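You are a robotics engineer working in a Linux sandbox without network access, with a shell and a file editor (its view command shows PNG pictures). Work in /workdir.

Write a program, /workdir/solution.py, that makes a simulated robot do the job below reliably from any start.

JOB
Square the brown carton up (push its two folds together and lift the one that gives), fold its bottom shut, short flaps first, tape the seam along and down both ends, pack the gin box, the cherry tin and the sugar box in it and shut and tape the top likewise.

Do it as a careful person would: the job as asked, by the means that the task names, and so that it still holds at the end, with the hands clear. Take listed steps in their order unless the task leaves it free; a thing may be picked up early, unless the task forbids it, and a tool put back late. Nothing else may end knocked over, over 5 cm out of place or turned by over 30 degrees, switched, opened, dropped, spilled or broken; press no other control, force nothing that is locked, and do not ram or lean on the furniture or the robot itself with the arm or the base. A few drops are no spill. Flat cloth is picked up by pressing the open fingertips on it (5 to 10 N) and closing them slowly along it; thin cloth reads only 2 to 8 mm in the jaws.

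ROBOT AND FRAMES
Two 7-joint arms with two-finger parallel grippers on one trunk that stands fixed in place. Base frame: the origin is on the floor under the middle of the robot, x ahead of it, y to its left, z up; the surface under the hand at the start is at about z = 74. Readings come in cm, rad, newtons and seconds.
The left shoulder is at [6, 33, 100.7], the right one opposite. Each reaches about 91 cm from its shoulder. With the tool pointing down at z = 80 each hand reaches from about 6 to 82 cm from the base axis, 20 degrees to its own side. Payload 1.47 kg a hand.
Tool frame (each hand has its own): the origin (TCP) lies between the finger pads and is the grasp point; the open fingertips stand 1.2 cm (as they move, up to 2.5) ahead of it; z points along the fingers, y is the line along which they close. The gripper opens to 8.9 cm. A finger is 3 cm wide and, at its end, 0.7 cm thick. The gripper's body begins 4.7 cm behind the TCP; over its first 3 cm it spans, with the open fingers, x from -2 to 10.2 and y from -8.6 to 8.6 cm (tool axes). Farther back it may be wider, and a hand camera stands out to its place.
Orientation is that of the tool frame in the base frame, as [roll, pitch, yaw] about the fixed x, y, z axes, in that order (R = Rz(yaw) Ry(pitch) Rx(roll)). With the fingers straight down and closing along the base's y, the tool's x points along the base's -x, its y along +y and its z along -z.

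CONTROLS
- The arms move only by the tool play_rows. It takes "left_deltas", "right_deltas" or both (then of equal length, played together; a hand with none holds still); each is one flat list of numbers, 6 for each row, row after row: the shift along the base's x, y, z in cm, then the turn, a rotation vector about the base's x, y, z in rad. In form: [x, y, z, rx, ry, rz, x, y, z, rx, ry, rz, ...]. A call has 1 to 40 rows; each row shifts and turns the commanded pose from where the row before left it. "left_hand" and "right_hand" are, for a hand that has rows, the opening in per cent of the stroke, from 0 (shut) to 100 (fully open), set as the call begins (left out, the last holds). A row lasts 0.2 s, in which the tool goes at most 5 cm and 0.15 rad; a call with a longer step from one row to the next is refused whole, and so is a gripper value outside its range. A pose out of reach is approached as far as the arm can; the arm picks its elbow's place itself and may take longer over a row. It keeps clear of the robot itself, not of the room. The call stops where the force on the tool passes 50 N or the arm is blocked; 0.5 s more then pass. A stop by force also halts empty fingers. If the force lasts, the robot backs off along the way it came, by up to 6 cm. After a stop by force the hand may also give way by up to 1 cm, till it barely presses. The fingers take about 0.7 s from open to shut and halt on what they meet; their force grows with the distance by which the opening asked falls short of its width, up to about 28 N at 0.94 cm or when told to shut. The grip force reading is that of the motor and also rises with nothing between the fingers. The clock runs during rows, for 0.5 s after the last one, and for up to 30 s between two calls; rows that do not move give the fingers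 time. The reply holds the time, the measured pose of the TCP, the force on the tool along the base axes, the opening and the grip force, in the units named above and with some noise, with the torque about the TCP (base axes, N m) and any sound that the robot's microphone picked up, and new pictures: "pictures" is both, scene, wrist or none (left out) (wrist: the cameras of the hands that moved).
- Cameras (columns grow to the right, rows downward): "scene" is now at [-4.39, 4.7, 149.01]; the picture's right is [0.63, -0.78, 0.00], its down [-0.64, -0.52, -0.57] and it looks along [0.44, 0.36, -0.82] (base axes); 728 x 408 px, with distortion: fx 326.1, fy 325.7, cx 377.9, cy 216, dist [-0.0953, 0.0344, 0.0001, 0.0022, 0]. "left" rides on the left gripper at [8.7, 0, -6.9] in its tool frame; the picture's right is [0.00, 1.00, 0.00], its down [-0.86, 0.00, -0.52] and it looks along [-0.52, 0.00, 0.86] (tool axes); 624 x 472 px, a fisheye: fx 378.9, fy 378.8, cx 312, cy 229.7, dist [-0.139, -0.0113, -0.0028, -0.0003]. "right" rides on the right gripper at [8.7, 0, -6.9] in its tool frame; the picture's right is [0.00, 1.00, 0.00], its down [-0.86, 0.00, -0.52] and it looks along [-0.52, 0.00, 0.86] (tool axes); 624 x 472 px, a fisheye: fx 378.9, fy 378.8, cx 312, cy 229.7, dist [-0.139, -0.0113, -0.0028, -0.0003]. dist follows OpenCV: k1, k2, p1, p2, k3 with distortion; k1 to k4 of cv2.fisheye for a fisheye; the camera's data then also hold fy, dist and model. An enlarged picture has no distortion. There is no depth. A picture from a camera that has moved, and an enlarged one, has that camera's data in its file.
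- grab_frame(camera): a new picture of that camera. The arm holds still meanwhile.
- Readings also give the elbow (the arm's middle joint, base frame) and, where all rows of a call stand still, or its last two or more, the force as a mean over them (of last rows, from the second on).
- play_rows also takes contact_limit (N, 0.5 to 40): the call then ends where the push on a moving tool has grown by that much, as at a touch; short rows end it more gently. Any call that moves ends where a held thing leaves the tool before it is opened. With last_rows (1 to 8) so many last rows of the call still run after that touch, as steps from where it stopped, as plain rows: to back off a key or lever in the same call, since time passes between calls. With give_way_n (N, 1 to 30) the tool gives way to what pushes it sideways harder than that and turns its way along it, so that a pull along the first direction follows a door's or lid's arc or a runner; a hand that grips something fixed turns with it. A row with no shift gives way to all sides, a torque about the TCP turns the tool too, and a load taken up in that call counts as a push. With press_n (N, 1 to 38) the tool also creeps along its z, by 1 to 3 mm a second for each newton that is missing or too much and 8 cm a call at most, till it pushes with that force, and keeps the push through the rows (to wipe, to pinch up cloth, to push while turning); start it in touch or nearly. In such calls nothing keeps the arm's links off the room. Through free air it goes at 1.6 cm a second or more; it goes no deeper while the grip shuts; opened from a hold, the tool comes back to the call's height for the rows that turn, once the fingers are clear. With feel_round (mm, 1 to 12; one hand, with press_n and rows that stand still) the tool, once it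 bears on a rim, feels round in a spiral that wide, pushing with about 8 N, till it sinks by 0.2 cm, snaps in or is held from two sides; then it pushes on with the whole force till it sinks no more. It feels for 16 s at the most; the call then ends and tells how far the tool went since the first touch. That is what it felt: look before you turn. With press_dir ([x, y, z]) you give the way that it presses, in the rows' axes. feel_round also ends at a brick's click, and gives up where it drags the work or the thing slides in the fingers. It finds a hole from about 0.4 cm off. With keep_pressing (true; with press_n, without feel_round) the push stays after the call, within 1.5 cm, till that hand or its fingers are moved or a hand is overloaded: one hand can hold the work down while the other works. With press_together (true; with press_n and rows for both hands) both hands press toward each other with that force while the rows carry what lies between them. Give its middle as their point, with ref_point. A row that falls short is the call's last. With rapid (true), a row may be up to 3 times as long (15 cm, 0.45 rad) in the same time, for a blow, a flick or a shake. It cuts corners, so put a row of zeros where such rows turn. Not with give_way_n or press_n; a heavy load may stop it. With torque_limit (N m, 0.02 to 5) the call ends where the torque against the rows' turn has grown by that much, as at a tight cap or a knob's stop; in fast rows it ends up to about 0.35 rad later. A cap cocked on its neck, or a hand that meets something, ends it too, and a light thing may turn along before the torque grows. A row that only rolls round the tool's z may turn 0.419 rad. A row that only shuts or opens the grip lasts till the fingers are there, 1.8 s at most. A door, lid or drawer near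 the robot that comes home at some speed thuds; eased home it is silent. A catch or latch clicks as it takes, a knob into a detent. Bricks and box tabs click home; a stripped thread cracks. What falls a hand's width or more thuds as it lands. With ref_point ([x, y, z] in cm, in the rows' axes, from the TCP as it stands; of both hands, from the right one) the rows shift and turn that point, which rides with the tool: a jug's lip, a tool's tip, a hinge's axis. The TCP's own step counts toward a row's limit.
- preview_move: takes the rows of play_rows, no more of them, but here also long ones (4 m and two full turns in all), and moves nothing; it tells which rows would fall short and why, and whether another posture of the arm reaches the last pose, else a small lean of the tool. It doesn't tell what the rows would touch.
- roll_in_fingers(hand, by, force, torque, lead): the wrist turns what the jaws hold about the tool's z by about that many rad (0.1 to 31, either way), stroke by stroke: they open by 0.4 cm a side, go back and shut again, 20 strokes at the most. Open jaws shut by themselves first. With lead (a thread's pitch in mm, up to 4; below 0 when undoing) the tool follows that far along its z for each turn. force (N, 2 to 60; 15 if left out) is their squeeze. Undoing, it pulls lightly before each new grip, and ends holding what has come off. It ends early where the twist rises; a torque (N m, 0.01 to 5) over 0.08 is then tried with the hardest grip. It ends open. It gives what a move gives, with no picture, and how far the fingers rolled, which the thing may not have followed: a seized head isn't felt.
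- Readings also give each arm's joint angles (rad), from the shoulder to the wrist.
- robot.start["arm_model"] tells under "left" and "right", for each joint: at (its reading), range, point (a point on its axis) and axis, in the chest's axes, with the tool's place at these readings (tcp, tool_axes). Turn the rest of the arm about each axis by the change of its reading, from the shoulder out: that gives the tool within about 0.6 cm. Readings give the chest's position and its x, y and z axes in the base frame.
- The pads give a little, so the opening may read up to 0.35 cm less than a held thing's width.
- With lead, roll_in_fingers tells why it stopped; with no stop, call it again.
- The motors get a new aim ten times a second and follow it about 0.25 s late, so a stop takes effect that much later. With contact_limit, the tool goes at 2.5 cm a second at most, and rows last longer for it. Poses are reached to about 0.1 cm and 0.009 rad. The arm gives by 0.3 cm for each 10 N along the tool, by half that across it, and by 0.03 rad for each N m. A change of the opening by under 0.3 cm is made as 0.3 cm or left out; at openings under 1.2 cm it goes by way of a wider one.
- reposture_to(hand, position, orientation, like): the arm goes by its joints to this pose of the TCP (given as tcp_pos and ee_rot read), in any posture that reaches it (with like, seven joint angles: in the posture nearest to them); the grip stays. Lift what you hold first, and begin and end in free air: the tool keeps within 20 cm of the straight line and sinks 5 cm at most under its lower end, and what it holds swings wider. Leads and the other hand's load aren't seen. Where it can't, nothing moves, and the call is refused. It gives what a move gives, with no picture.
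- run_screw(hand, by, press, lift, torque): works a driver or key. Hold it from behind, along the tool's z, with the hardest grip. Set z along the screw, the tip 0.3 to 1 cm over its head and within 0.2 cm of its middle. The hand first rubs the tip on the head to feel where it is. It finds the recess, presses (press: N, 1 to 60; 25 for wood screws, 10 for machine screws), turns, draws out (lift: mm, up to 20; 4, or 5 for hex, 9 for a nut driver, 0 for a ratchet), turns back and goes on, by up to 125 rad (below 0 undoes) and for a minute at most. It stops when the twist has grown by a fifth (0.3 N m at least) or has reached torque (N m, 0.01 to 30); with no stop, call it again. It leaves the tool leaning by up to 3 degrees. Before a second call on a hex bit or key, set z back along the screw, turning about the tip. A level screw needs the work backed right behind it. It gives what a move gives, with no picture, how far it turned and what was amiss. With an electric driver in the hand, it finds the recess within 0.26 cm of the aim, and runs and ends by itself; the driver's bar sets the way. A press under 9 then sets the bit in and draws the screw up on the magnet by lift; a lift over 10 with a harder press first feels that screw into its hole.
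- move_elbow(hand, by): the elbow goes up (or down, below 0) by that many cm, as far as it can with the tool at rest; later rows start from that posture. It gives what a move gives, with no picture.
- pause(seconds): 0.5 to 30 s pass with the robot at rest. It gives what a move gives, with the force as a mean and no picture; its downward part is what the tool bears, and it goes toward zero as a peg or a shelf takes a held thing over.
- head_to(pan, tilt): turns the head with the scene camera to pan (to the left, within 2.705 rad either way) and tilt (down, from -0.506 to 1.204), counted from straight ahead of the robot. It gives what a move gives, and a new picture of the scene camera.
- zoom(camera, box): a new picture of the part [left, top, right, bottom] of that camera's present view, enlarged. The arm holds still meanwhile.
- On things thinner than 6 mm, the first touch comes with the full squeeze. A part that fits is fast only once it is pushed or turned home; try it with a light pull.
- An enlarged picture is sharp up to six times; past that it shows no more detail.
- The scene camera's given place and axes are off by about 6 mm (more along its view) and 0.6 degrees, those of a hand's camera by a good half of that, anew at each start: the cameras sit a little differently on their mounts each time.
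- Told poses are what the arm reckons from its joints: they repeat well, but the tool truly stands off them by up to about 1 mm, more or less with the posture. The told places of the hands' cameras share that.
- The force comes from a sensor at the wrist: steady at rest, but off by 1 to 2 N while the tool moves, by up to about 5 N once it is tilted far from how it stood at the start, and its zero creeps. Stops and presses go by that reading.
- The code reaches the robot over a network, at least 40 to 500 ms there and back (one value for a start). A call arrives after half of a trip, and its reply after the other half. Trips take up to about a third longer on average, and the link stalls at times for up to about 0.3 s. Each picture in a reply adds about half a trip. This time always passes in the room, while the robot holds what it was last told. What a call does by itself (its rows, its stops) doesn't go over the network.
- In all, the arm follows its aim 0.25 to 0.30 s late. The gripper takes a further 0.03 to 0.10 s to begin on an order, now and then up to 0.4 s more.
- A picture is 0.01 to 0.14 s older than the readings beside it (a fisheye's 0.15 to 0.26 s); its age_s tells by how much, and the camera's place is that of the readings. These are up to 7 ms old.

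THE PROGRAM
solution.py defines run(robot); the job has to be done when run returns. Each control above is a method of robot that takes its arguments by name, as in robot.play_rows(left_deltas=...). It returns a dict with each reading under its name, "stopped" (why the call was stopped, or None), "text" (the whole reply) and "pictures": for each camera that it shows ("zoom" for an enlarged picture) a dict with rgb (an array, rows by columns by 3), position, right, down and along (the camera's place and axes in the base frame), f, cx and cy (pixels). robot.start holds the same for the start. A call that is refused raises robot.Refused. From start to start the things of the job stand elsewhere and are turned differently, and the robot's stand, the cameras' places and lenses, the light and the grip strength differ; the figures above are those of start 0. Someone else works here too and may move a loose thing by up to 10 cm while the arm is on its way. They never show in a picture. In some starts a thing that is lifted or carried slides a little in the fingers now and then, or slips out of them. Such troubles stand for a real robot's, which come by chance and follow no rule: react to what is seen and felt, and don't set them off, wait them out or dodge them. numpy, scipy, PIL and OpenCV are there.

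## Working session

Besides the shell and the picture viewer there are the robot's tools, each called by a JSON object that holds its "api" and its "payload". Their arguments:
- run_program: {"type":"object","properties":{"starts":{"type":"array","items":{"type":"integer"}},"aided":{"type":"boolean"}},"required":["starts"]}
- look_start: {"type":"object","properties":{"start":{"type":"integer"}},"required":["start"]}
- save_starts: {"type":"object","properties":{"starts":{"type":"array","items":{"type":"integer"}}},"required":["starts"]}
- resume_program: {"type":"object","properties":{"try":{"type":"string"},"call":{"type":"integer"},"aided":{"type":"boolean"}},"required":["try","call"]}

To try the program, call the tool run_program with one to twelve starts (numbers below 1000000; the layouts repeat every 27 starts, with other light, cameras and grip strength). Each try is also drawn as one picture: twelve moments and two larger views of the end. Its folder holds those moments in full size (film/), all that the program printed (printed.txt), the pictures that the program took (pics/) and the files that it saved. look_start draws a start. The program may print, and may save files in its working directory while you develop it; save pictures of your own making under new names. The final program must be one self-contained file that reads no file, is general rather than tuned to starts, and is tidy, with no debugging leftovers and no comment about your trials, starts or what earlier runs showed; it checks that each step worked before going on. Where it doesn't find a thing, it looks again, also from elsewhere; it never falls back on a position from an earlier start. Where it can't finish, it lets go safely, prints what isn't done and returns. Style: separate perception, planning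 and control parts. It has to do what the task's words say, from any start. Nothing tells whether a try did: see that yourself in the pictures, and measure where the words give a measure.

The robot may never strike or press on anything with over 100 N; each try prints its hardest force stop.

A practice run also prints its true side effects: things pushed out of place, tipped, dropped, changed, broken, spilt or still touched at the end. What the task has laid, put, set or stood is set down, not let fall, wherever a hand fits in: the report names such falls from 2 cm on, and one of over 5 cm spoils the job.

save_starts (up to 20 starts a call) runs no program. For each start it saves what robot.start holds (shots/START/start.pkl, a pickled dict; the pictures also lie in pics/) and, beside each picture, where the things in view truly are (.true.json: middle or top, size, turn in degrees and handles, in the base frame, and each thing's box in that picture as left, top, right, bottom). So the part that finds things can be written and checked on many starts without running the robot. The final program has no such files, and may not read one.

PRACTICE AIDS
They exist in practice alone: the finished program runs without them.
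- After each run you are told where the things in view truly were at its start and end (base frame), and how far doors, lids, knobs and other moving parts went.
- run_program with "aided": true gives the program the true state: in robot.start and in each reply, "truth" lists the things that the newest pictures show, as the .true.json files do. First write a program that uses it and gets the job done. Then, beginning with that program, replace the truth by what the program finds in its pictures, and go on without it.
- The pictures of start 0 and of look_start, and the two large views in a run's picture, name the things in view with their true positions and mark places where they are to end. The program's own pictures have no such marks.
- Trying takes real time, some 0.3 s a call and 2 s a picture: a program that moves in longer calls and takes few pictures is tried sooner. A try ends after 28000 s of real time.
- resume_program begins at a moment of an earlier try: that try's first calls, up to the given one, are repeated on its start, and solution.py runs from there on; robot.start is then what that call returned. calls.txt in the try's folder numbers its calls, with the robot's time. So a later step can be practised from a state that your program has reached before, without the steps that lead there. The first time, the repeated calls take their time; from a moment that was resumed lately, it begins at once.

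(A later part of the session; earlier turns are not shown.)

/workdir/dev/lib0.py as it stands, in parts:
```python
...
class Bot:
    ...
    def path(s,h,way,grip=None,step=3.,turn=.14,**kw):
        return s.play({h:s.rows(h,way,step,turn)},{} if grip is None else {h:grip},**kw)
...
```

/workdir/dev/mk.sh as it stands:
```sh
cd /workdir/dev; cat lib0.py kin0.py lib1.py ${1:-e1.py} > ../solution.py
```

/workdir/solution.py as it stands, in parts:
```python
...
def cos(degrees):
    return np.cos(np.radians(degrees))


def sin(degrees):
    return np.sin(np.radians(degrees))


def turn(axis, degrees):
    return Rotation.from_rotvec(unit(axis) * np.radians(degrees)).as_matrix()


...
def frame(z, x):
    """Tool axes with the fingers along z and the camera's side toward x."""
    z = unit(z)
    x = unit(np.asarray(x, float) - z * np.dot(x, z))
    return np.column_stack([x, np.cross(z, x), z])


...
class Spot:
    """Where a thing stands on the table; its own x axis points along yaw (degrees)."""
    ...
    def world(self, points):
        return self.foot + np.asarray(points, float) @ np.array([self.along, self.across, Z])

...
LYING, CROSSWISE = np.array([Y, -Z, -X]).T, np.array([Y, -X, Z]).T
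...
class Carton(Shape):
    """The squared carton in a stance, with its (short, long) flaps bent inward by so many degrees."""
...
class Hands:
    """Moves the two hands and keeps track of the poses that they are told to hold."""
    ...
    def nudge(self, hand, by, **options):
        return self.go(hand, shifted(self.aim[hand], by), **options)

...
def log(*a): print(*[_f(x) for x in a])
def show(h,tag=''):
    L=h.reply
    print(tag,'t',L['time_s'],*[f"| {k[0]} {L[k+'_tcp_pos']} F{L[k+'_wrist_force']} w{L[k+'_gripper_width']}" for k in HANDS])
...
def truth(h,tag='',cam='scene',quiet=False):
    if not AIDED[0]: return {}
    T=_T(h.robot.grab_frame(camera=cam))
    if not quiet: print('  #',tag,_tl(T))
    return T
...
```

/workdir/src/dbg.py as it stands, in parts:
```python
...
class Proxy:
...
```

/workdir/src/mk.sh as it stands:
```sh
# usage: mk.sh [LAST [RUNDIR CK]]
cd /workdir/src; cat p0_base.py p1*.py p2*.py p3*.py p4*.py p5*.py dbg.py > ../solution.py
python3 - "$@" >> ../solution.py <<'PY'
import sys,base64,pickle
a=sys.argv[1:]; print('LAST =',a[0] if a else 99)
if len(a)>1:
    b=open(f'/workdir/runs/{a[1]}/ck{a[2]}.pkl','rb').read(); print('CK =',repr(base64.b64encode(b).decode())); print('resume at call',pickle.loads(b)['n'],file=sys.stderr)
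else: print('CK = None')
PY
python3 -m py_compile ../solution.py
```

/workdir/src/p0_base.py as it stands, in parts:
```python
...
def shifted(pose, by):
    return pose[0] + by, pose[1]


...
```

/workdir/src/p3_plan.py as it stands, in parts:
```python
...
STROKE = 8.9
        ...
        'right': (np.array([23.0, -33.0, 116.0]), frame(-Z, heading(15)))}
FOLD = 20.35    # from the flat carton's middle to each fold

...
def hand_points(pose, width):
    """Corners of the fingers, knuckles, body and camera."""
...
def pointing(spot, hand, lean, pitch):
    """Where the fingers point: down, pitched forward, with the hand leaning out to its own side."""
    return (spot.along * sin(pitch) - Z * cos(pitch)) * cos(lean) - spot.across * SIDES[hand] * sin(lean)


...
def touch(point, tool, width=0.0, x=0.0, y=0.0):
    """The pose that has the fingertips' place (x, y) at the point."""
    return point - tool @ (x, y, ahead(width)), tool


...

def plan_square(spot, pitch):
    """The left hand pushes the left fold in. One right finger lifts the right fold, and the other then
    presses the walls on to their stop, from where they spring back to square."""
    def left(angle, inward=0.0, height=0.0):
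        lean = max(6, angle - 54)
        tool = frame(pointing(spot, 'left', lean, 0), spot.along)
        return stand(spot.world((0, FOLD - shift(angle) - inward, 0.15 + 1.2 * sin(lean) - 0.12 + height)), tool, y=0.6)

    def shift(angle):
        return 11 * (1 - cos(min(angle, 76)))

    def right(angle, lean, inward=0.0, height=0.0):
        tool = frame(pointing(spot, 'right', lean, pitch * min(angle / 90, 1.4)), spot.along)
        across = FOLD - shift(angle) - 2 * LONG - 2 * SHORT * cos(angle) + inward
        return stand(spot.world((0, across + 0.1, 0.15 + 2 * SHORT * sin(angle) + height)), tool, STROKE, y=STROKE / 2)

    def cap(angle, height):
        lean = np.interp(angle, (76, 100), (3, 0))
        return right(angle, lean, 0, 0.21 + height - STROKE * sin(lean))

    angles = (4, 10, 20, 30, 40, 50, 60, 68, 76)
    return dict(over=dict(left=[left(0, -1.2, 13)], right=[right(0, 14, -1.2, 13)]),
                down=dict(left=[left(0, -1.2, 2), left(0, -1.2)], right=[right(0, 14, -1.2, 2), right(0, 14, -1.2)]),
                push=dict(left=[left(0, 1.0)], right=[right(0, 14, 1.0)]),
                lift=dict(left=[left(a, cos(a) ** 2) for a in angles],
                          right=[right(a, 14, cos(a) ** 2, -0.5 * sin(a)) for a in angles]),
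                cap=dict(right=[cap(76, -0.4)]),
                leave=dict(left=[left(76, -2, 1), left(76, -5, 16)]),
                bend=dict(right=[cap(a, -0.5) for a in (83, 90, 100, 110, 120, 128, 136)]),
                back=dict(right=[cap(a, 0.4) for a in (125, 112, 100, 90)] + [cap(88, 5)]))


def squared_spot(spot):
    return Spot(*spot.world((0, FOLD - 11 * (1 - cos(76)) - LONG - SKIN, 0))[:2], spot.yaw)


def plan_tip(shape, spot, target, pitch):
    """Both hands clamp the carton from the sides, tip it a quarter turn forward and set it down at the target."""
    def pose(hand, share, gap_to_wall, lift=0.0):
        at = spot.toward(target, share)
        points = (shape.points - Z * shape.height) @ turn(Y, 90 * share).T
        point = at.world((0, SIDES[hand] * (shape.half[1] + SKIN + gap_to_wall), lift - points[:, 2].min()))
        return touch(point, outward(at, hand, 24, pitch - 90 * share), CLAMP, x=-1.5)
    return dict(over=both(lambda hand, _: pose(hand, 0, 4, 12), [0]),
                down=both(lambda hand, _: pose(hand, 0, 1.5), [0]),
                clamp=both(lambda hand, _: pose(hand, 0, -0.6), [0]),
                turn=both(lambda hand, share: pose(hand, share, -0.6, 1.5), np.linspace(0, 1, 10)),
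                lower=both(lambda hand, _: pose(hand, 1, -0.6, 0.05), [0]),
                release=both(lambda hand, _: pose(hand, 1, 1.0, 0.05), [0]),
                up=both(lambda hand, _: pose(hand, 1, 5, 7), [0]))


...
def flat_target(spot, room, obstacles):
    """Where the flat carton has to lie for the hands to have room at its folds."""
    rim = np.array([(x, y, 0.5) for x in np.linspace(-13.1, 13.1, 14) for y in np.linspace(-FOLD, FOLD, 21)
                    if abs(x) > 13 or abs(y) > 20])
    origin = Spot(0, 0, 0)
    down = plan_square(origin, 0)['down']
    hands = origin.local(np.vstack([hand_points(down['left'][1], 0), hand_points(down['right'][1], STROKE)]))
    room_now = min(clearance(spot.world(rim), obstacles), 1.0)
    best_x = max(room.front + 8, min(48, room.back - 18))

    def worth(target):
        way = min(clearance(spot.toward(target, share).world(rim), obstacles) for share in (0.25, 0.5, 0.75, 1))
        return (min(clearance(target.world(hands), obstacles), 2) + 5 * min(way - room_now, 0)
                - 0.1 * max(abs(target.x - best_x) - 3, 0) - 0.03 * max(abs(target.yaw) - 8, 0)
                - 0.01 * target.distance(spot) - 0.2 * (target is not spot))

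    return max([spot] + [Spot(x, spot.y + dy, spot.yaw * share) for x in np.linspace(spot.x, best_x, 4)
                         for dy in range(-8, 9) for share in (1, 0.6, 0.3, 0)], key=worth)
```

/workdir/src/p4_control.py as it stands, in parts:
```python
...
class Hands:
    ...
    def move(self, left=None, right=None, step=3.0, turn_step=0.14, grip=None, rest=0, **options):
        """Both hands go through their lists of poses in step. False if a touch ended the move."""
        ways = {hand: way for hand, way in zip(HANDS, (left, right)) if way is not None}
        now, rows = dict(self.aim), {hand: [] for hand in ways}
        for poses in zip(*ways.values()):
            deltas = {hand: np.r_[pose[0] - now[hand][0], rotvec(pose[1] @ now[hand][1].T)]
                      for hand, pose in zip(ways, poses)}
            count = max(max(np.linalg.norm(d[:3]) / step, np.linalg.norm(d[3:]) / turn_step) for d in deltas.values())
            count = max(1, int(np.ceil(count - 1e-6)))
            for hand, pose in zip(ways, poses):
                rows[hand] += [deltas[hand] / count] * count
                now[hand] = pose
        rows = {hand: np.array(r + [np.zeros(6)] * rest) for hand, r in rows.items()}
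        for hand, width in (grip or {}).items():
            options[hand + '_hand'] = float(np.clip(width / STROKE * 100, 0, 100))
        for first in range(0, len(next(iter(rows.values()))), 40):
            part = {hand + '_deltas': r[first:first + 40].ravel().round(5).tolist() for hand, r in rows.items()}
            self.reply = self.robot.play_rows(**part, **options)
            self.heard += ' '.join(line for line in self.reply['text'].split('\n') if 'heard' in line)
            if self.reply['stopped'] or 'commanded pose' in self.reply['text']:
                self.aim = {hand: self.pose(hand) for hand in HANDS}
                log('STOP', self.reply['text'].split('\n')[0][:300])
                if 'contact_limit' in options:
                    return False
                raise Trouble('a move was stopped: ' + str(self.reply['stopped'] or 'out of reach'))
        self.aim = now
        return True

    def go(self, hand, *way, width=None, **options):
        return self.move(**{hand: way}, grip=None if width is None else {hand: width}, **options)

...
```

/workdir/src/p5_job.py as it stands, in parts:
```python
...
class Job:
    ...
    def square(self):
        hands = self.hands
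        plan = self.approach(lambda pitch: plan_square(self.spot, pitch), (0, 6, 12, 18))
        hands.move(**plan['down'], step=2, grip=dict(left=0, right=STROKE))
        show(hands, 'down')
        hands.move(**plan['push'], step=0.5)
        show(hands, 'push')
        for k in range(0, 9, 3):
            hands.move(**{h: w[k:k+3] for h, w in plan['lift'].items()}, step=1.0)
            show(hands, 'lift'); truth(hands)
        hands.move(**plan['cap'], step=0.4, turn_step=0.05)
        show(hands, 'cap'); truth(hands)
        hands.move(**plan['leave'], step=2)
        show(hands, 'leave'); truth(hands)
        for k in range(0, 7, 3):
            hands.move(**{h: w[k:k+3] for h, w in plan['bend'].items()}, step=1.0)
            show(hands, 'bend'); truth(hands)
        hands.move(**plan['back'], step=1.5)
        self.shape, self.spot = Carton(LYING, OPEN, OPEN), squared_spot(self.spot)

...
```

{"api": "run_program", "payload": {"starts": [20], "aided": true}}

```text
start 20: the program ran to its end; ended at 80 s after 46 calls; force stops 1, the hardest at 50 N; side effects: kit carton right is still touched; kit carton left is still touched; picture: runs/035_start20/film.png
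truly, at the start (base frame, cm): brown carton middle [56.8, 16.0, 74.2], turned -90.0 degrees; gin box middle [68.8, 40.5, 75.7], turned -85.0 degrees; brown carton inside top [52.3, 16.0, 82.3], turned -90.0 degrees; cherry tin middle [59.5, 36.7, 76.0], turned -126.0 degrees; sugar box middle [41.7, 36.4, 75.7], turned 83.0 degrees; brown carton back wall middle [56.8, 0.0, 75.1], turned to 178.0 degrees (shut 90.0, open 0.0); brown carton back bottom flap middle [47.7, 0.0, 75.1], turned to 0.0 degrees (shut 90.0, open 0.0); brown carton back top flap middle [65.9, 0.0, 75.1], turned to 0.0 degrees (shut 90.0, open 0.0); red tape gun middle [61.7, -21.8, 76.9], turned -2.0 degrees; brown carton front bottom flap middle [47.7, 16.0, 74.2], turned to 0.0 degrees (shut 90.0, open 0.0); brown carton left wall middle [56.8, 20.0, 74.8], turned to 2.0 degrees (shut 90.0, open 0.0); brown carton left bottom flap middle [48.1, 20.0, 74.8], turned to 0.0 degrees (shut 90.0, open 0.0); brown carton front top flap middle [65.9, 16.0, 74.2], turned to 0.0 degrees (shut 90.0, open 0.0); brown carton left top flap middle [65.5, 20.0, 74.8], turned to 0.0 degrees (shut 90.0, open 0.0)
truly, at the end (base frame, cm): brown carton middle [51.4, 13.5, 79.5], turned -88.0 degrees; gin box middle [68.8, 40.5, 75.7], turned -85.0 degrees; brown carton inside top [46.8, 16.9, 86.8], turned -88.0 degrees; cherry tin middle [59.5, 36.7, 76.0], turned -126.0 degrees; sugar box middle [41.7, 36.4, 75.7], turned 83.0 degrees; brown carton back wall middle [51.9, -0.4, 87.5], turned to 177.8 degrees (shut 90.0, open 0.0); brown carton left wall middle [51.2, 17.4, 78.3], turned to 2.2 degrees (shut 90.0, open 0.0); brown carton right top flap middle [60.8, -3.9, 88.7], turned to -0.0 degrees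 (shut 90.0, open 0.0); brown carton right bottom flap middle [43.3, -4.6, 88.7], turned to -0.0 degrees (shut 90.0, open 0.0); brown carton left bottom flap middle [42.5, 17.0, 78.4], turned to 0.0 degrees (shut 90.0, open 0.0); brown carton back top flap middle [61.1, 0.0, 87.5], turned to 0.0 degrees (shut 90.0, open 0.0); brown carton back bottom flap middle [42.8, -0.7, 87.6], turned to 0.0 degrees (shut 90.0, open 0.0); brown carton left top flap middle [59.9, 17.7, 78.3], turned to -0.0 degrees (shut 90.0, open 0.0); brown carton front bottom flap middle [42.2, 13.1, 79.5], turned to 0.1 degrees (shut 90.0, open 0.0); brown carton front top flap middle [60.5, 13.8, 79.5], turned to 0.0 degrees (shut 90.0, open 0.0); red tape gun middle [61.7, -21.8, 76.9], turned -2.0 degrees
truly, parts that move: brown carton back wall turns from 90 (shut) to 0 (open) degrees: 178 at the start, 177.8 to 178 on the way, 177.8 at the end; brown carton back bottom flap turns from 90 (shut) to 0 (open) degrees: 0 at the start, 0 to 0 on the way, 0 at the end; brown carton back top flap turns from 90 (shut) to 0 (open) degrees: 0 at the start, 0 to 0 on the way, 0 at the end; brown carton front bottom flap turns from 90 (shut) to 0 (open) degrees: 0 at the start, 0 to 0.1 on the way, 0.1 at the end; brown carton left wall turns from 90 (shut) to 0 (open) degrees: 2 at the start, 2 to 2.2 on the way, 2.2 at the end; brown carton left bottom flap turns from 90 (shut) to 0 (open) degrees: 0 at the start, 0 to 0 on the way, 0 at the end; brown carton front top flap turns from 90 (shut) to 0 (open) degrees: 0 at the start, 0 to 0 on the way, 0 at the end; brown carton left top flap turns from 90 (shut) to 0 (open) degrees: 0 at the start, 0 to 0 on the way, -0 at the end
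 -83.8) err -0.07 0.1 1.19
  sugar box (41.5 36.5 82.9) err -0.18 0.13 -0.06
  cherry tin (59.5 36.8 -5.0) err -0.02 0.14 0.03
carton (57.0 7.9 0.7) -> (57.0 7.9 0.7) 0   
== done 0 survey call 23 sim 40.4 real 66
== 1 slide_flat
flat (57.0 7.9 0.7) (51.0 7.9 0.7)
choose [9.46]
swing left 8.14 [0.   0.15 0.17 2.06 0.14 0.91 0.1 ]
swing right 11.05 [ 0.46  0.31 -0.01  1.85  0.16  0.93  0.35]
carton (57.0 7.9 0.7) -> (57.0 7.9 0.6) 0.99 err 0.22 -0.00 yaw 0.6 bB=0 bT=0 bW=178 fB=0 fT=0 lB=0 lT=0 lW=2 rB=-0 rT=-0 rW=2 
pressed {'left': np.float64(0.9821428571428571), 'right': np.float64(0.7535714285714286)} t 56.9 | l [54.9, 22.32, 77.33] F[-1.9, 0.5, 6.7] w0.0 | r [55.26, -6.49, 77.74] F[-2.2, -1.3, 6.0] w0.0
slid t 59.3 | l [49.03, 22.32, 77.36] F[2.0, -0.6, 5.3] w0.0 | r [49.48, -6.49, 77.72] F[2.0, -0.8, 5.1] w0.0
== done 1 slide_flat call 35 sim 61.2 real 28
== 2 square
choose [8.04]
swing left 9.02 [-1.67 -0.6   1.54  2.19  0.79  1.14 -0.54]
swing right 8.14 [-1.67 -0.36  1.98  2.07  0.71  0.96 -0.09]
carton (51.0 7.9 0.7) -> (51.0 8.2 2.1) 0.99 err 0.14 0.28 yaw 2.1 bB=0 bT=0 bW=178 fB=0 lB=0 lT=0 lW=2 rB=0 rT=-0 rW=2 
down t 70.4 | l [50.23, 30.6, 76.51] F[-0.4, 0.2, -0.1] w0.0 | r [51.69, -9.38, 76.42] F[0.4, -0.3, 0.5] w8.89
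push t 72.3 | l [50.31, 28.85, 76.57] F[-1.1, 8.1, 0.1] w0.0 | r [51.71, -7.74, 76.43] F[0.6, -8.7, -0.3] w8.89
lift t 74.5 | l [50.25, 28.53, 76.6] F[-1.2, 10.4, 0.3] w0.0 | r [51.73, -7.63, 81.85] F[0.9, -9.9, 0.9] w8.92
  #  bB=0 bT=0 bW=178 fB=0 fT=0 lB=0 lT=0 lW=2 rB=0 rT=-0 rW=2 | ([50.9, 15.8, 75.8], -89.0, 8)
lift t 77.4 | l [50.28, 26.86, 76.56] F[-3.1, 25.8, 0.9] w0.0 | r [52.16, -7.41, 88.94] F[1.5, -22.9, 7.1] w8.92
  #  bB=0 bT=0 bW=178 fB=0 fT=0 lB=0 lT=0 lW=2 rB=0 rT=-0 rW=2 | ([51.1, 14.7, 78.0], -89.0, 19)
STOP time_s: 79.7
Traceback (most recent call last):
  File "<string>", line 1, in <module>
  File "solution.py", line 916, in square
    hands.move(**{h: w[k:k+3] for h, w in plan['lift'].items()}, step=1.0)
    ~~~~~~~~~~^^^^^^^^^^^^^^^^^^^^^^^^^^^^^^^^^^^^^^^^^^^^^^^^^^^^^^^^^^^^
  File "solution.py", line 737, in move
    raise Trouble('a move was stopped: ' + str(self.reply['stopped'] or 'out of reach'))
<run_path>.Trouble: a move was stopped: stopped in row 6 (right hand): the force on the tool passed its limit at 50 N (the readings are from after the stop); the commanded pose is now the measured one
  # FAILED bB=0 bT=0 bW=178 fB=0 fT=0 lB=0 lT=-0 lW=2 rB=-0 rT=-0 rW=2 | ([51.4, 13.5, 79.5], -88.0, 26)
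```

```bash
cd /workdir/src && python3 - <<'EOF'
s=open('p3_plan.py').read()
s=s.replace("FOLD = 20.35 ","FOLD = 20.0 ")
a=s.index('def plan_square('); b=s.index('def plan_tip(')
s=s[:a]+'''def plan_square(spot, pitch):
    """The hands push the folds together and the right one lifts its fold. It then bends the walls on
    to their stop, from where they spring back to square."""
    def left(angle, inward=0.0, height=0.0):
        lean = max(10, angle - 54)
        tool = frame(pointing(spot, 'left', lean, 0), spot.along)
        return touch(spot.world((0, FOLD - shift(angle) - inward, 0.05 + 1.2 * sin(lean) + height)), tool, y=0.6)

    def shift(angle):
        return PUSHED * (1 - cos(min(angle, 80)))

    def right(angle, inward=0.0, height=0.0):
        lean = np.interp(angle, (50, 80), (1, -12))
        tool = frame(pointing(spot, 'right', lean, 0), spot.along) @ turn(Y, pitch * min(angle / 100, 1))
        corner = (0, -4 - shift(angle) - 16 * cos(angle) + inward, 0.7 + 16 * sin(angle) + height)
        return touch(spot.world(corner) + tool[:, 2] * 0.85, tool, y=-0.6)

    def stage(angles, inward, height):
        return dict(left=[left(a, inward(a)) for a in angles], right=[right(a, inward(a), height(a)) for a in angles])

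    return dict(over=dict(left=[left(2, -1.2, 13)], right=[right(2, -1.2, 13)]),
                down=dict(left=[left(2, -1.2, 2), left(2, -1.2)], right=[right(2, -1.2, 2), right(2, -1.2)]),
                push=stage([2], lambda a: 1.6, lambda a: 0),
                lift=stage((6, 12, 20, 30, 40), lambda a: np.interp(a, (12, 30), (1.6, 0.8)), lambda a: 0),
                rise=stage((50, 60, 70, 80), lambda a: cos(a), lambda a: (40 - a) / 100),
                leave=dict(left=[left(80, -2, 1), left(80, -5, 16)]),
                bend=dict(right=[right(a, 0, -0.5) for a in (85, 90, 100, 110, 120, 128, 136)]),
                back=dict(right=[right(a, -0.5, 0.3) for a in (125, 112, 100, 90)] + [right(88, -2, 5)]))


PUSHED = 11.0


def squared_spot(spot):
    return Spot(*spot.world((0, FOLD - PUSHED * (1 - cos(80)) - 12, 0))[:2], spot.yaw)


'''+s[b:]
s=s.replace("hand_points(down['right'][1], STROKE)","hand_points(down['right'][1], 0)")
open('p3_plan.py','w').write(s)
s=open('p5_job.py').read()
a=s.index("        hands.move(**plan['down'], step=2, grip=dict(left=0, right=STROKE))"); b=s.index("        self.shape, self.spot = Carton(LYING")
s=s[:a]+'''        hands.move(**plan['down'], step=2, grip=dict(left=0, right=0))
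        show(hands, 'down')
        hands.move(**plan['push'], step=0.5)
        show(hands, 'push')
        for name,n in (('lift',2),('rise',2),('leave',2),('bend',2),('back',5)):
          for k in range(0, len(next(iter(plan[name].values()))), n):
            hands.move(**{h: w[k:k+n] for h, w in plan[name].items()}, step=1.0)
            show(hands, name); truth(hands)
'''+s[b:]
open('p5_job.py','w').write(s)
s=open('p4_control.py').read()
s=s.replace("log('STOP', self.reply['text'].split('\\n')[0][:300])","log('STOP', self.reply['stopped'] or self.reply['text'])")
open('p4_control.py','w').write(s)
EOF
sh mk.sh 99 035_start20 1; python3 -c "
import sys; sys.path.insert(0,'/workdir')
from solution import *
p=plan_square(Spot(50,0,0),18)
print(p['down']['left'][1][1], p['down']['right'][1][1], p['bend']['right'][-1][1], p['down']['left'][1][0], p['down']['right'][1][0])"
```

```text
[[ 1.    0.   -0.  ]
 [-0.   -0.98 -0.17]
 [-0.    0.17 -0.98]] [[ 1.    0.    0.01]
 [-0.   -1.    0.02]
 [ 0.01 -0.02 -1.  ]] [[ 0.95  0.    0.31]
 [ 0.06 -0.98 -0.2 ]
 [ 0.3   0.21 -0.93]] [50.   22.21 76.55] [ 49.99 -21.82  76.83]resume at call 35
```

{"api": "resume_program", "payload": {"try": "runs/035_start20", "call": 35, "aided": true}}

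```text
start 20: the program ran to its end; ended at 112 s after 31 calls; force stops 0; side effects: none; picture: runs/036_start20/film.png
truly, at the start (base frame, cm): brown carton middle [56.8, 16.0, 74.2], turned -90.0 degrees; gin box middle [68.8, 40.5, 75.7], turned -85.0 degrees; brown carton inside top [52.3, 16.0, 82.3], turned -90.0 degrees; cherry tin middle [59.5, 36.7, 76.0], turned -126.0 degrees; sugar box middle [41.7, 36.4, 75.7], turned 83.0 degrees; brown carton back wall middle [56.8, 0.0, 75.1], turned to 178.0 degrees (shut 90.0, open 0.0); brown carton back bottom flap middle [47.7, 0.0, 75.1], turned to 0.0 degrees (shut 90.0, open 0.0); brown carton back top flap middle [65.9, 0.0, 75.1], turned to 0.0 degrees (shut 90.0, open 0.0); red tape gun middle [61.7, -21.8, 76.9], turned -2.0 degrees; brown carton front bottom flap middle [47.7, 16.0, 74.2], turned to 0.0 degrees (shut 90.0, open 0.0); brown carton left wall middle [56.8, 20.0, 74.8], turned to 2.0 degrees (shut 90.0, open 0.0); brown carton left bottom flap middle [48.1, 20.0, 74.8], turned to 0.0 degrees (shut 90.0, open 0.0); brown carton front top flap middle [65.9, 16.0, 74.2], turned to 0.0 degrees (shut 90.0, open 0.0); brown carton left top flap middle [65.5, 20.0, 74.8], turned to 0.0 degrees (shut 90.0, open 0.0)
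truly, at the end (base frame, cm): brown carton middle [50.7, 7.6, 74.2], turned -89.0 degrees; gin box middle [68.8, 40.5, 75.7], turned -85.0 degrees; brown carton inside top [46.2, 7.5, 82.3], turned -89.0 degrees; cherry tin middle [59.5, 36.7, 76.0], turned -126.0 degrees; sugar box middle [41.7, 36.4, 75.7], turned 83.0 degrees; brown carton right wall middle [51.0, -5.6, 82.3], turned to 82.7 degrees (shut 90.0, open 0.0); brown carton left wall middle [50.4, 18.7, 82.3], turned to 82.7 degrees (shut 90.0, open 0.0); brown carton right bottom flap middle [42.3, -5.8, 82.3], turned to 0.0 degrees (shut 90.0, open 0.0); brown carton left bottom flap middle [41.7, 18.5, 82.3], turned to 0.0 degrees (shut 90.0, open 0.0); brown carton right top flap middle [59.7, -5.4, 82.3], turned to -0.0 degrees (shut 90.0, open 0.0); brown carton left top flap middle [59.2, 18.9, 82.3], turned to 0.0 degrees (shut 90.0, open 0.0); brown carton back wall middle [50.7, 5.6, 90.4], turned to 97.3 degrees (shut 90.0, open 0.0); brown carton back bottom flap middle [41.6, 5.3, 90.4], turned to 0.0 degrees (shut 90.0, open 0.0); brown carton back top flap middle [59.9, 5.8, 90.4], turned to 0.0 degrees (shut 90.0, open 0.0); red tape gun middle [61.7, -21.8, 76.9], turned -2.0 degrees; brown carton front bottom flap middle [41.6, 7.3, 74.2], turned to 0.1 degrees (shut 90.0, open 0.0)
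truly, parts that move: brown carton back wall turns from 90 (shut) to 0 (open) degrees: 178 at the start, 45 to 178 on the way, 97.3 at the end; brown carton back bottom flap turns from 90 (shut) to 0 (open) degrees: 0 at the start, 0 to 0 on the way, 0 at the end; brown carton back top flap turns from 90 (shut) to 0 (open) degrees: 0 at the start, 0 to 0 on the way, 0 at the end; brown carton front bottom flap turns from 90 (shut) to 0 (open) degrees: 0 at the start, 0 to 0.1 on the way, 0.1 at the end; brown carton left wall turns from 90 (shut) to 0 (open) degrees: 2 at the start, 2 to 135 on the way, 82.7 at the end; brown carton left bottom flap turns from 90 (shut) to 0 (open) degrees: 0 at the start, 0 to 0 on the way, 0 at the end; brown carton front top flap turns from 90 (shut) to 0 (open) degrees: 0 at the start, 0 to 0.1 on the way, 0.1 at the end; brown carton left top flap turns from 90 (shut) to 0 (open) degrees: 0 at the start, 0 to 0 on the way, 0 at the end
74.2], -89.0, 0)
rise t 80.5 | l [50.75, 24.08, 76.78] F[-1.7, 10.9, 5.6] w0.0 | r [51.82, -9.66, 90.39] F[0.2, -6.4, 7.3] w0.0
  #  bB=0 bT=0 bW=116 fB=0 fT=0 lB=0 lT=0 lW=64 rB=0 | ([51.2, 10.6, 74.2], -90.0, 0)
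rise t 82.4 | l [50.72, 21.05, 76.46] F[-1.5, 6.4, -1.7] w0.0 | r [51.75, -8.06, 92.11] F[-1.1, -5.9, 7.9] w0.0
  #  bB=0 bT=0 bW=96 fB=0 fT=0 lB=0 lT=0 lW=84 rB=0 | ([51.1, 6.6, 74.2], -89.0, 0)
leave t 87.5 | l [50.53, 25.77, 92.47] F[-0.5, -0.2, -0.2] w0.0 | r [51.77, -7.77, 92.14] F[0.2, -2.1, 7.2] w0.0
  #  bB=0 bT=0 bW=95 fB=0 fT=0 lB=0 lT=0 lW=85 rB=0 | ([51.1, 6.6, 74.2], -89.0, 0)
bend t 89.6 | l [50.53, 25.76, 92.46] F[-0.6, -0.1, -0.2] w0.0 | r [51.65, -5.14, 92.16] F[1.6, -1.0, 4.7] w0.0
  #  bB=0 bT=0 bW=86 fB=0 fT=0 lB=0 lT=0 lW=94 rB=0 rW=94 | ([51.1, 6.6, 74.2], -89.0, 0)
bend t 92.0 | l [50.53, 25.76, 92.46] F[-0.6, -0.3, -0.3] w0.0 | r [51.31, 0.35, 90.9] F[0.4, -0.7, 1.6] w0.0
  #  bB=0 bT=0 bW=66 fB=0 fT=0 lB=0 lT=0 lW=114 rB=0 rW=114 | ([50.8, 6.7, 74.2], -90.0, 0)
bend t 94.3 | l [50.53, 25.76, 92.46] F[-0.7, -0.3, -0.3] w0.0 | r [51.22, 4.7, 88.47] F[-0.8, -0.5, 0.7] w0.0
  #  bB=0 bT=0 bW=49 fB=0 fT=0 lB=0 lT=0 lW=131 rB=0 rW=131 | ([50.7, 7.2, 74.2], -90.0, 0)
bend t 96.3 | l [50.51, 25.74, 92.5] F[-0.6, -0.3, -0.1] w0.0 | r [51.38, 6.16, 87.73] F[-1.7, -4.9, 12.6] w0.0
  #  bB=0 bT=0 bW=45 fB=0 fT=0 lB=0 lT=0 lW=135 rB=0 rW=135 | ([50.9, 7.8, 74.2], -90.0, 0)
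back t 101.8 | l [50.51, 25.74, 92.48] F[-0.6, -0.2, -0.3] w0.0 | r [51.58, -7.72, 97.28] F[-0.2, -0.1, -0.2] w0.0
  #  bB=0 bT=0 bW=97 fB=0 fT=0 lB=0 lT=0 lW=83 rB=0 rW=83 | ([50.7, 7.6, 74.2], -89.0, 0)
== done 2 square call 62 sim 101.8 real 74
== 3 stand_up
choose [ 1.82 -1.47  5.9 ]
swing left 3.34 [ 0.15 -0.37  0.04  2.67  1.88  0.28 -0.17]
swing right 5.7 [ 1.71 -0.32 -1.16  2.74  0.4  -0.46  1.3 ]
Traceback (most recent call last):
  File "solution.py", line 835, in approach
    self.find_carton()
    ~~~~~~~~~~~~~~~~^^
  File "solution.py", line 851, in find_carton
    check(self, spot, quality)
    ~~~~~^^^^^^^^^^^^^^^^^^^^^
  File "solution.py", line 973, in check
    c=(np.array(W[a]['centre'])+W[b]['centre'])/2; o='err %.2f %.2f z%.1f yaw %.1f'%(spot.x-c[0],spot.y-c[1],c[2],wrap(spot.yaw-W[a]['yaw'],90))
                                                                                                                                ~~~~^^^^^^^
KeyError: 'yaw'
  # FAILED bB=0 bT=0 bW=97 fB=0 lB=0 lT=0 lW=83 rB=0 rT=-0 rW=83 | ([50.7, 7.6, 74.2], -89.0, 0)
```

```bash
cd /workdir; cut -c1-170 $(ls -d runs/* | tail -1)/printed.txt | sed 's/[blfr][BT]=-\?[01] //g'
```

```text
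== 2 square
choose [8.34]
swing left 8.61 [-1.7  -0.55  1.55  2.19  0.81  1.15 -0.56]
swing right 8.27 [-1.64 -0.36  1.95  2.06  0.42  0.98  0.08]
carton (51.0 7.9 0.7) -> (51.1 8.2 1.7) 0.99 err 0.19 0.30 yaw 1.7 bW=178 lW=2 
down t 70.7 | l [50.5, 30.46, 76.46] F[0.0, -0.5, 0.0] w0.0 | r [51.75, -13.67, 76.78] F[0.0, -0.1, -0.1] w0.0
push t 72.7 | l [50.47, 29.32, 76.66] F[-1.5, 23.0, 1.3] w0.0 | r [51.89, -12.71, 76.78] F[0.3, -24.3, 2.9] w0.0
lift t 74.3 | l [50.48, 29.18, 76.63] F[-1.6, 24.5, 0.8] w0.0 | r [51.9, -12.48, 79.53] F[0.5, -23.0, 2.5] w0.0
  #  bW=168 lW=12 | ([51.0, 16.4, 74.2], -89.0, 0)
lift t 76.7 | l [50.57, 28.04, 76.62] F[-0.3, 15.9, 1.0] w0.0 | r [51.88, -11.86, 84.44] F[0.2, -13.3, 5.4] w0.0
  #  bW=149 lW=31 | ([51.0, 15.1, 74.2], -89.0, 0)
lift t 78.5 | l [50.6, 27.05, 76.67] F[-1.2, 15.9, 2.9] w0.0 | r [51.95, -11.24, 86.85] F[0.4, -12.2, 6.8] w0.0
  #  bW=138 lW=42 | ([51.1, 13.9, 74.2], -89.0, 0)
rise t 80.5 | l [50.75, 24.08, 76.78] F[-1.7, 10.9, 5.6] w0.0 | r [51.82, -9.66, 90.39] F[0.2, -6.4, 7.3] w0.0
  #  bW=116 lW=64 | ([51.2, 10.6, 74.2], -90.0, 0)
rise t 82.4 | l [50.72, 21.05, 76.46] F[-1.5, 6.4, -1.7] w0.0 | r [51.75, -8.06, 92.11] F[-1.1, -5.9, 7.9] w0.0
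  #  bW=96 lW=84 | ([51.1, 6.6, 74.2], -89.0, 0)
leave t 87.5 | l [50.53, 25.77, 92.47] F[-0.5, -0.2, -0.2] w0.0 | r [51.77, -7.77, 92.14] F[0.2, -2.1, 7.2] w0.0
  #  bW=95 lW=85 | ([51.1, 6.6, 74.2], -89.0, 0)
bend t 89.6 | l [50.53, 25.76, 92.46] F[-0.6, -0.1, -0.2] w0.0 | r [51.65, -5.14, 92.16] F[1.6, -1.0, 4.7] w0.0
  #  bW=86 lW=94 rW=94 | ([51.1, 6.6, 74.2], -89.0, 0)
bend t 92.0 | l [50.53, 25.76, 92.46] F[-0.6, -0.3, -0.3] w0.0 | r [51.31, 0.35, 90.9] F[0.4, -0.7, 1.6] w0.0
  #  bW=66 lW=114 rW=114 | ([50.8, 6.7, 74.2], -90.0, 0)
bend t 94.3 | l [50.53, 25.76, 92.46] F[-0.7, -0.3, -0.3] w0.0 | r [51.22, 4.7, 88.47] F[-0.8, -0.5, 0.7] w0.0
  #  bW=49 lW=131 rW=131 | ([50.7, 7.2, 74.2], -90.0, 0)
bend t 96.3 | l [50.51, 25.74, 92.5] F[-0.6, -0.3, -0.1] w0.0 | r [51.38, 6.16, 87.73] F[-1.7, -4.9, 12.6] w0.0
  #  bW=45 lW=135 rW=135 | ([50.9, 7.8, 74.2], -90.0, 0)
back t 101.8 | l [50.51, 25.74, 92.48] F[-0.6, -0.2, -0.3] w0.0 | r [51.58, -7.72, 97.28] F[-0.2, -0.1, -0.2] w0.0
  #  bW=97 lW=83 rW=83 | ([50.7, 7.6, 74.2], -89.0, 0)
== done 2 square call 62 sim 101.8 real 74
== 3 stand_up
choose [ 1.82 -1.47  5.9 ]
swing left 3.34 [ 0.15 -0.37  0.04  2.67  1.88  0.28 -0.17]
swing right 5.7 [ 1.71 -0.32 -1.16  2.74  0.4  -0.46  1.3 ]
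Traceback (most recent call last):
  File "solution.py", line 835, in approach
    self.find_carton()
    ~~~~~~~~~~~~~~~~^^
  File "solution.py", line 851, in find_carton
    check(self, spot, quality)
    ~~~~~^^^^^^^^^^^^^^^^^^^^^
  File "solution.py", line 973, in check
    c=(np.array(W[a]['centre'])+W[b]['centre'])/2; o='err %.2f %.2f z%.1f yaw %.1f'%(spot.x-c[0],spot.y-c[1],c[2],wrap(spot.yaw-W[a]['yaw'],90))
                                                                                                                                ~~~~^^^^^^^
KeyError: 'yaw'
  # FAILED bW=97 lW=83 rW=83 | ([50.7, 7.6, 74.2], -89.0, 0)
```

```bash
cd /workdir; tail -n +24 runs/016_start20/printed.txt | cut -c1-170 | sed 's/backB.*backwall/bw/; s/frontB.*leftwall/lw/; s/right[BT]=-\?0 //g' | grep '#'; echo; cut -c1-170 runs/017_start20/printed.txt | sed 's/backB.*backwall/bw/; s/frontB.*leftwall/lw/; s/right[BT]=-\?0 //g'; tail -3 runs/017_start20/calls.txt;  head -3 runs/018_start20/printed.txt | cut -c1-200; grep '#' runs/018_start20/printed.txt | tail -1 | cut -c1-200
```

```text
  #  bw=55 lw=125 rightwall=125 | ([57.2, 10.0, 75.1], -91.0, 5) [52.7, 9.5, 83.3]
  #  bw=68 lw=112 rightwall=112 | ([57.2, 9.4, 74.2], -92.0, 0) [52.8, 9.5, 82.3]
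  #  bw=77 lw=103 rightwall=103 | ([57.2, 9.3, 74.2], -92.0, 0) [52.8, 9.4, 82.4]
  #  bw=87 lw=93 rightwall=93 | ([57.3, 9.3, 74.2], -91.0, 0) [52.8, 9.4, 82.4]
  #  bw=98 lw=82 rightwall=82 | ([57.5, 9.4, 74.2], -92.0, 0) [53.1, 9.5, 82.4]
  #  bw=128 lw=52 rightwall=52 | ([58.5, 14.8, 74.2], -94.0, 0) [54.1, 15.1, 82.3]
  #  bw=128 lw=52 rightwall=52 | ([58.5, 14.8, 74.2], -94.0, 0) [54.1, 15.1, 82.3]

 t 68.4 | l [58.07, 29.7, 79.3] F[0.7, 14.1, -3.0] w0.0 | r [57.46, 8.83, 90.13] F[-1.6, -15.6, 9.0] w0.0
  #  bw=45 lw=135 rightwall=135 | ([57.4, 11.3, 76.3], -91.0, 10) [52.9, 10.0, 84.4]
0 t 70.4 | l [57.97, 28.46, 79.28] F[-0.4, -0.1, -1.4] w0.0 | r [56.93, 8.38, 91.4] F[-0.5, -0.7, 1.0] w0.0
  #  bw=55 lw=125 rightwall=125 | ([57.2, 10.8, 75.6], -92.0, 7) None
1 t 72.4 | l [57.98, 28.45, 79.31] F[-0.5, -0.7, -0.4] w0.0 | r [56.89, 6.82, 92.97] F[0.1, -0.1, 0.3] w0.0
  #  bw=81 lw=99 rightwall=99 | ([57.2, 11.0, 74.2], -92.0, 0) None
2 t 74.5 | l [57.97, 28.45, 79.3] F[-0.5, -0.9, -0.2] w0.0 | r [56.95, 5.29, 94.6] F[-0.2, -0.2, 0.1] w0.0
  #  bw=90 lw=90 rightwall=90 | ([57.2, 11.0, 74.2], -92.0, 0) None
3 t 76.4 | l [57.97, 28.45, 79.3] F[-0.6, -0.6, -0.3] w0.0 | r [56.99, 3.74, 96.19] F[-0.1, -0.1, 0.1] w0.0
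  #  bw=90 lw=90 rightwall=90 | ([57.2, 11.0, 74.2], -92.0, 0) None
4 t 78.3 | l [57.97, 28.45, 79.3] F[-0.6, -0.7, -0.2] w0.0 | r [56.95, 2.28, 97.71] F[-0.1, -0.2, 0.0] w0.0
  #  bw=90 lw=90 rightwall=90 | ([57.2, 11.0, 74.2], -92.0, 0) None
5 t 80.3 | l [57.97, 28.46, 79.3] F[-0.5, -0.7, -0.2] w0.0 | r [56.92, 0.75, 99.39] F[-0.1, -0.2, 0.1] w0.0
  #  bw=90 lw=90 rightwall=90 | ([57.2, 11.0, 74.2], -92.0, 0) None
6 t 82.3 | l [57.97, 28.45, 79.3] F[-0.5, -0.7, -0.2] w0.0 | r [56.93, -0.8, 101.0] F[-0.3, -0.2, 0.1] w0.0
  #  bw=90 lw=90 rightwall=90 | ([57.2, 11.0, 74.2], -92.0, 0) None
  #  bw=90 lw=90 rightwall=90 | ([57.2, 11.0, 74.2], -92.0, 0) None
  #  bw=90 lw=90 rightwall=90 | ([57.2, 11.0, 74.2], -92.0, 0) None
74 93.6 s grab_frame
75 124.5 s pause
76 124.8 s grab_frame
  #  backB=0 backT=0 backwall=90 frontB=0 frontT=0 leftB=0 leftT=0 leftwall=90 rightB=-0 rightT=0 rightwall=90 | ([57.2, 11.0, 74.2], -92.0, 0) None
repost left 12.5 [ 0.4  -0.26 -0.27  2.44  1.99  0.25 -0.44] [0.349, -0.253, -0.23, 2.445, 1.998, 0.262, -0.443] None
repost right 11.4 [ 1.39  0.06 -0.72  2.48  0.54 -0.5   1.46] [1.208, 0.047, -0.522, 2.48, 0.572, -0.504, 1.428] None
  #  backB=0 backT=0 backwall=90 frontB=0 frontT=0 leftB=1 leftT=0 leftwall=90 rightB=1 rightT=0 rightwall=90 | ([43.8, 5.2, 87.1], -91.0, 90) None
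```

```bash
cd /workdir/src; grep -n "96\.\|101\." ../runs/036_start20/calls.txt; cat > ex.sh <<'EOF'
cd /workdir/src; cat p0_base.py p1*.py p2*.py p3*.py p4*.py p5*.py dbg.py e.py > ../solution.py; python3 -m py_compile ../solution.py
EOF
sed -i "s/wrap(spot.yaw-W\[a\]\['yaw'\],90)/wrap(spot.yaw-bearing(np.array(W[a]['centre'])-W[b]['centre']),90)/" dbg.py
cat > e.py <<'EOF'
def run(robot):
    robot=Proxy(robot,0); h=Hands(robot)
    def out():
        for k in range(5):
            h.nudge('right',-Y*3+Z*3.2,step=1); 
            if k in (1,2,4): truth(h,k)
    def back():
        for k in range(5): h.nudge('right',Y*3-Z*3.2,step=2)
    out(); robot.pause(seconds=10); truth(h,'10s')
    back(); show(h); truth(h,'again'); robot.pause(seconds=5); out()
    back(); show(h); truth(h,'again'); robot.pause(seconds=10); out()
EOF
sh ex.sh
```

```text
59:59 96.3 s play_rows
60:60 96.6 s grab_frame
61:61 101.8 s play_rows
```

{"api": "resume_program", "payload": {"try": "runs/036_start20", "call": 59, "aided": true}}

```text
start 20: the program crashed; ended at 125 s after 15 calls; force stops 1, the hardest at 55 N; side effects: kit carton back is still touched; picture: runs/037_start20/film.png
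truly, at the start (base frame, cm): brown carton middle [56.8, 16.0, 74.2], turned -90.0 degrees; gin box middle [68.8, 40.5, 75.7], turned -85.0 degrees; brown carton inside top [52.3, 16.0, 82.3], turned -90.0 degrees; cherry tin middle [59.5, 36.7, 76.0], turned -126.0 degrees; sugar box middle [41.7, 36.4, 75.7], turned 83.0 degrees; brown carton back wall middle [56.8, 0.0, 75.1], turned to 178.0 degrees (shut 90.0, open 0.0); brown carton back bottom flap middle [47.7, 0.0, 75.1], turned to 0.0 degrees (shut 90.0, open 0.0); brown carton back top flap middle [65.9, 0.0, 75.1], turned to 0.0 degrees (shut 90.0, open 0.0); red tape gun middle [61.7, -21.8, 76.9], turned -2.0 degrees; brown carton front bottom flap middle [47.7, 16.0, 74.2], turned to 0.0 degrees (shut 90.0, open 0.0); brown carton left wall middle [56.8, 20.0, 74.8], turned to 2.0 degrees (shut 90.0, open 0.0); brown carton left bottom flap middle [48.1, 20.0, 74.8], turned to 0.0 degrees (shut 90.0, open 0.0); brown carton front top flap middle [65.9, 16.0, 74.2], turned to 0.0 degrees (shut 90.0, open 0.0); brown carton left top flap middle [65.5, 20.0, 74.8], turned to 0.0 degrees (shut 90.0, open 0.0)
truly, at the end (base frame, cm): brown carton middle [50.6, 8.0, 74.2], turned -89.0 degrees; gin box middle [68.8, 40.5, 75.7], turned -85.0 degrees; brown carton inside top [46.2, 7.9, 82.4], turned -89.0 degrees; cherry tin middle [59.5, 36.7, 76.0], turned -126.0 degrees; sugar box middle [41.7, 36.4, 75.7], turned 83.0 degrees; brown carton back wall middle [50.7, 9.4, 90.5], turned to 85.2 degrees (shut 90.0, open 0.0); brown carton back top flap middle [59.8, 9.6, 90.5], turned to 0.0 degrees (shut 90.0, open 0.0); brown carton back bottom flap middle [41.6, 9.2, 90.6], turned to 0.0 degrees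 (shut 90.0, open 0.0); brown carton left wall middle [50.4, 20.9, 82.3], turned to 94.8 degrees (shut 90.0, open 0.0); brown carton right wall middle [50.9, -3.5, 82.4], turned to 94.8 degrees (shut 90.0, open 0.0); brown carton left top flap middle [59.2, 21.1, 82.3], turned to 0.0 degrees (shut 90.0, open 0.0); brown carton left bottom flap middle [41.7, 20.7, 82.4], turned to 0.0 degrees (shut 90.0, open 0.0); brown carton right top flap middle [59.7, -3.3, 82.3], turned to -0.0 degrees (shut 90.0, open 0.0); brown carton right bottom flap middle [42.2, -3.7, 82.4], turned to 0.0 degrees (shut 90.0, open 0.0); brown carton front top flap middle [59.8, 8.2, 74.2], turned to 0.6 degrees (shut 90.0, open 0.0); brown carton front bottom flap middle [41.5, 7.8, 74.3], turned to 0.1 degrees (shut 90.0, open 0.0)
truly, parts that move: brown carton back wall turns from 90 (shut) to 0 (open) degrees: 178 at the start, 45 to 178 on the way, 85.2 at the end; brown carton back bottom flap turns from 90 (shut) to 0 (open) degrees: 0 at the start, 0 to 0 on the way, 0 at the end; brown carton back top flap turns from 90 (shut) to 0 (open) degrees: 0 at the start, 0 to 0 on the way, 0 at the end; brown carton front bottom flap turns from 90 (shut) to 0 (open) degrees: 0 at the start, 0 to 0.1 on the way, 0.1 at the end; brown carton left wall turns from 90 (shut) to 0 (open) degrees: 2 at the start, 2 to 135 on the way, 94.8 at the end; brown carton left bottom flap turns from 90 (shut) to 0 (open) degrees: 0 at the start, 0 to 0 on the way, 0 at the end; brown carton front top flap turns from 90 (shut) to 0 (open) degrees: 0 at the start, 0 to 0.6 on the way, 0.6 at the end; brown carton left top flap turns from 90 (shut) to 0 (open) degrees: 0 at the start, 0 to 0 on the way, 0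 at the end
  # 1 bB=0 bT=0 bW=97 fB=0 fT=0 lB=0 lT=0 lW=83 rB=0 | ([50.6, 8.0, 74.2], -89.0, 0)
  # 2 bB=0 bT=0 bW=99 fB=0 fT=0 lB=0 lT=0 lW=81 rB=0 rW=81 | ([50.6, 8.0, 74.2], -89.0, 0)
  # 4 bB=0 bT=0 bW=99 fB=0 fT=0 lB=0 lT=0 lW=81 rB=0 rT=-0 rW=81 | ([50.6, 8.0, 74.2], -89.0, 0)
  # 10s bB=0 bT=0 bW=99 fB=0 fT=0 lB=0 lT=0 lW=81 rB=0 rT=-0 rW=81 | ([50.6, 8.0, 74.2], -89.0, 0)
STOP stopped in row 2 (right hand): the force on the tool passed its limit at 55 N (the readings are from after the stop); the commanded pose is now the measured one
Traceback (most recent call last):
  File "solution.py", line 1018, in run
    back(); show(h); truth(h,'again'); robot.pause(seconds=5); out()
    ~~~~^^
  File "solution.py", line 1016, in back
    for k in range(5): h.nudge('right',Y*3-Z*3.2,step=2)
                       ~~~~~~~^^^^^^^^^^^^^^^^^^^^^^^^^^
  File "solution.py", line 746, in nudge
    return self.go(hand, shifted(self.aim[hand], by), **options)
           ~~~~~~~^^^^^^^^^^^^^^^^^^^^^^^^^^^^^^^^^^^^^^^^^^^^^^
  File "solution.py", line 743, in go
    return self.move(**{hand: way}, grip=None if width is None else {hand: width}, **options)
           ~~~~~~~~~^^^^^^^^^^^^^^^^^^^^^^^^^^^^^^^^^^^^^^^^^^^^^^^^^^^^^^^^^^^^^^^^^^^^^^^^^
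  File "solution.py", line 738, in move
    raise Trouble('a move was stopped: ' + str(self.reply['stopped'] or 'out of reach'))
<run_path>.Trouble: a move was stopped: stopped in row 2 (right hand): the force on the tool passed its limit at 55 N (the readings are from after the stop); the commanded pose is now the measured one
```

```bash
cd /workdir/src; cat > e.py <<'EOF'
def run(robot):
    robot=Proxy(robot,0); h=Hands(robot); p0=h.aim['right']
    arc=lambda a,up=0: shifted(p0,np.array([0,-16*(cos(a)-cos(133)),16*(sin(a)-sin(133))+up]))
    def out():
        h.go('right',*[arc(a,.5) for a in (120,105,90,80)],shifted(arc(75),-Y*2),step=2); truth(h,'out')
    def back():
        h.go('right',*[arc(a,0) for a in (75,82,90,100,110,120,127,133)],step=1.5); show(h); truth(h,'in')
    robot.pause(seconds=4); out(); back(); robot.pause(seconds=10); out(); back(); out()
EOF
sh ex.sh
```

```text
(no output)
```

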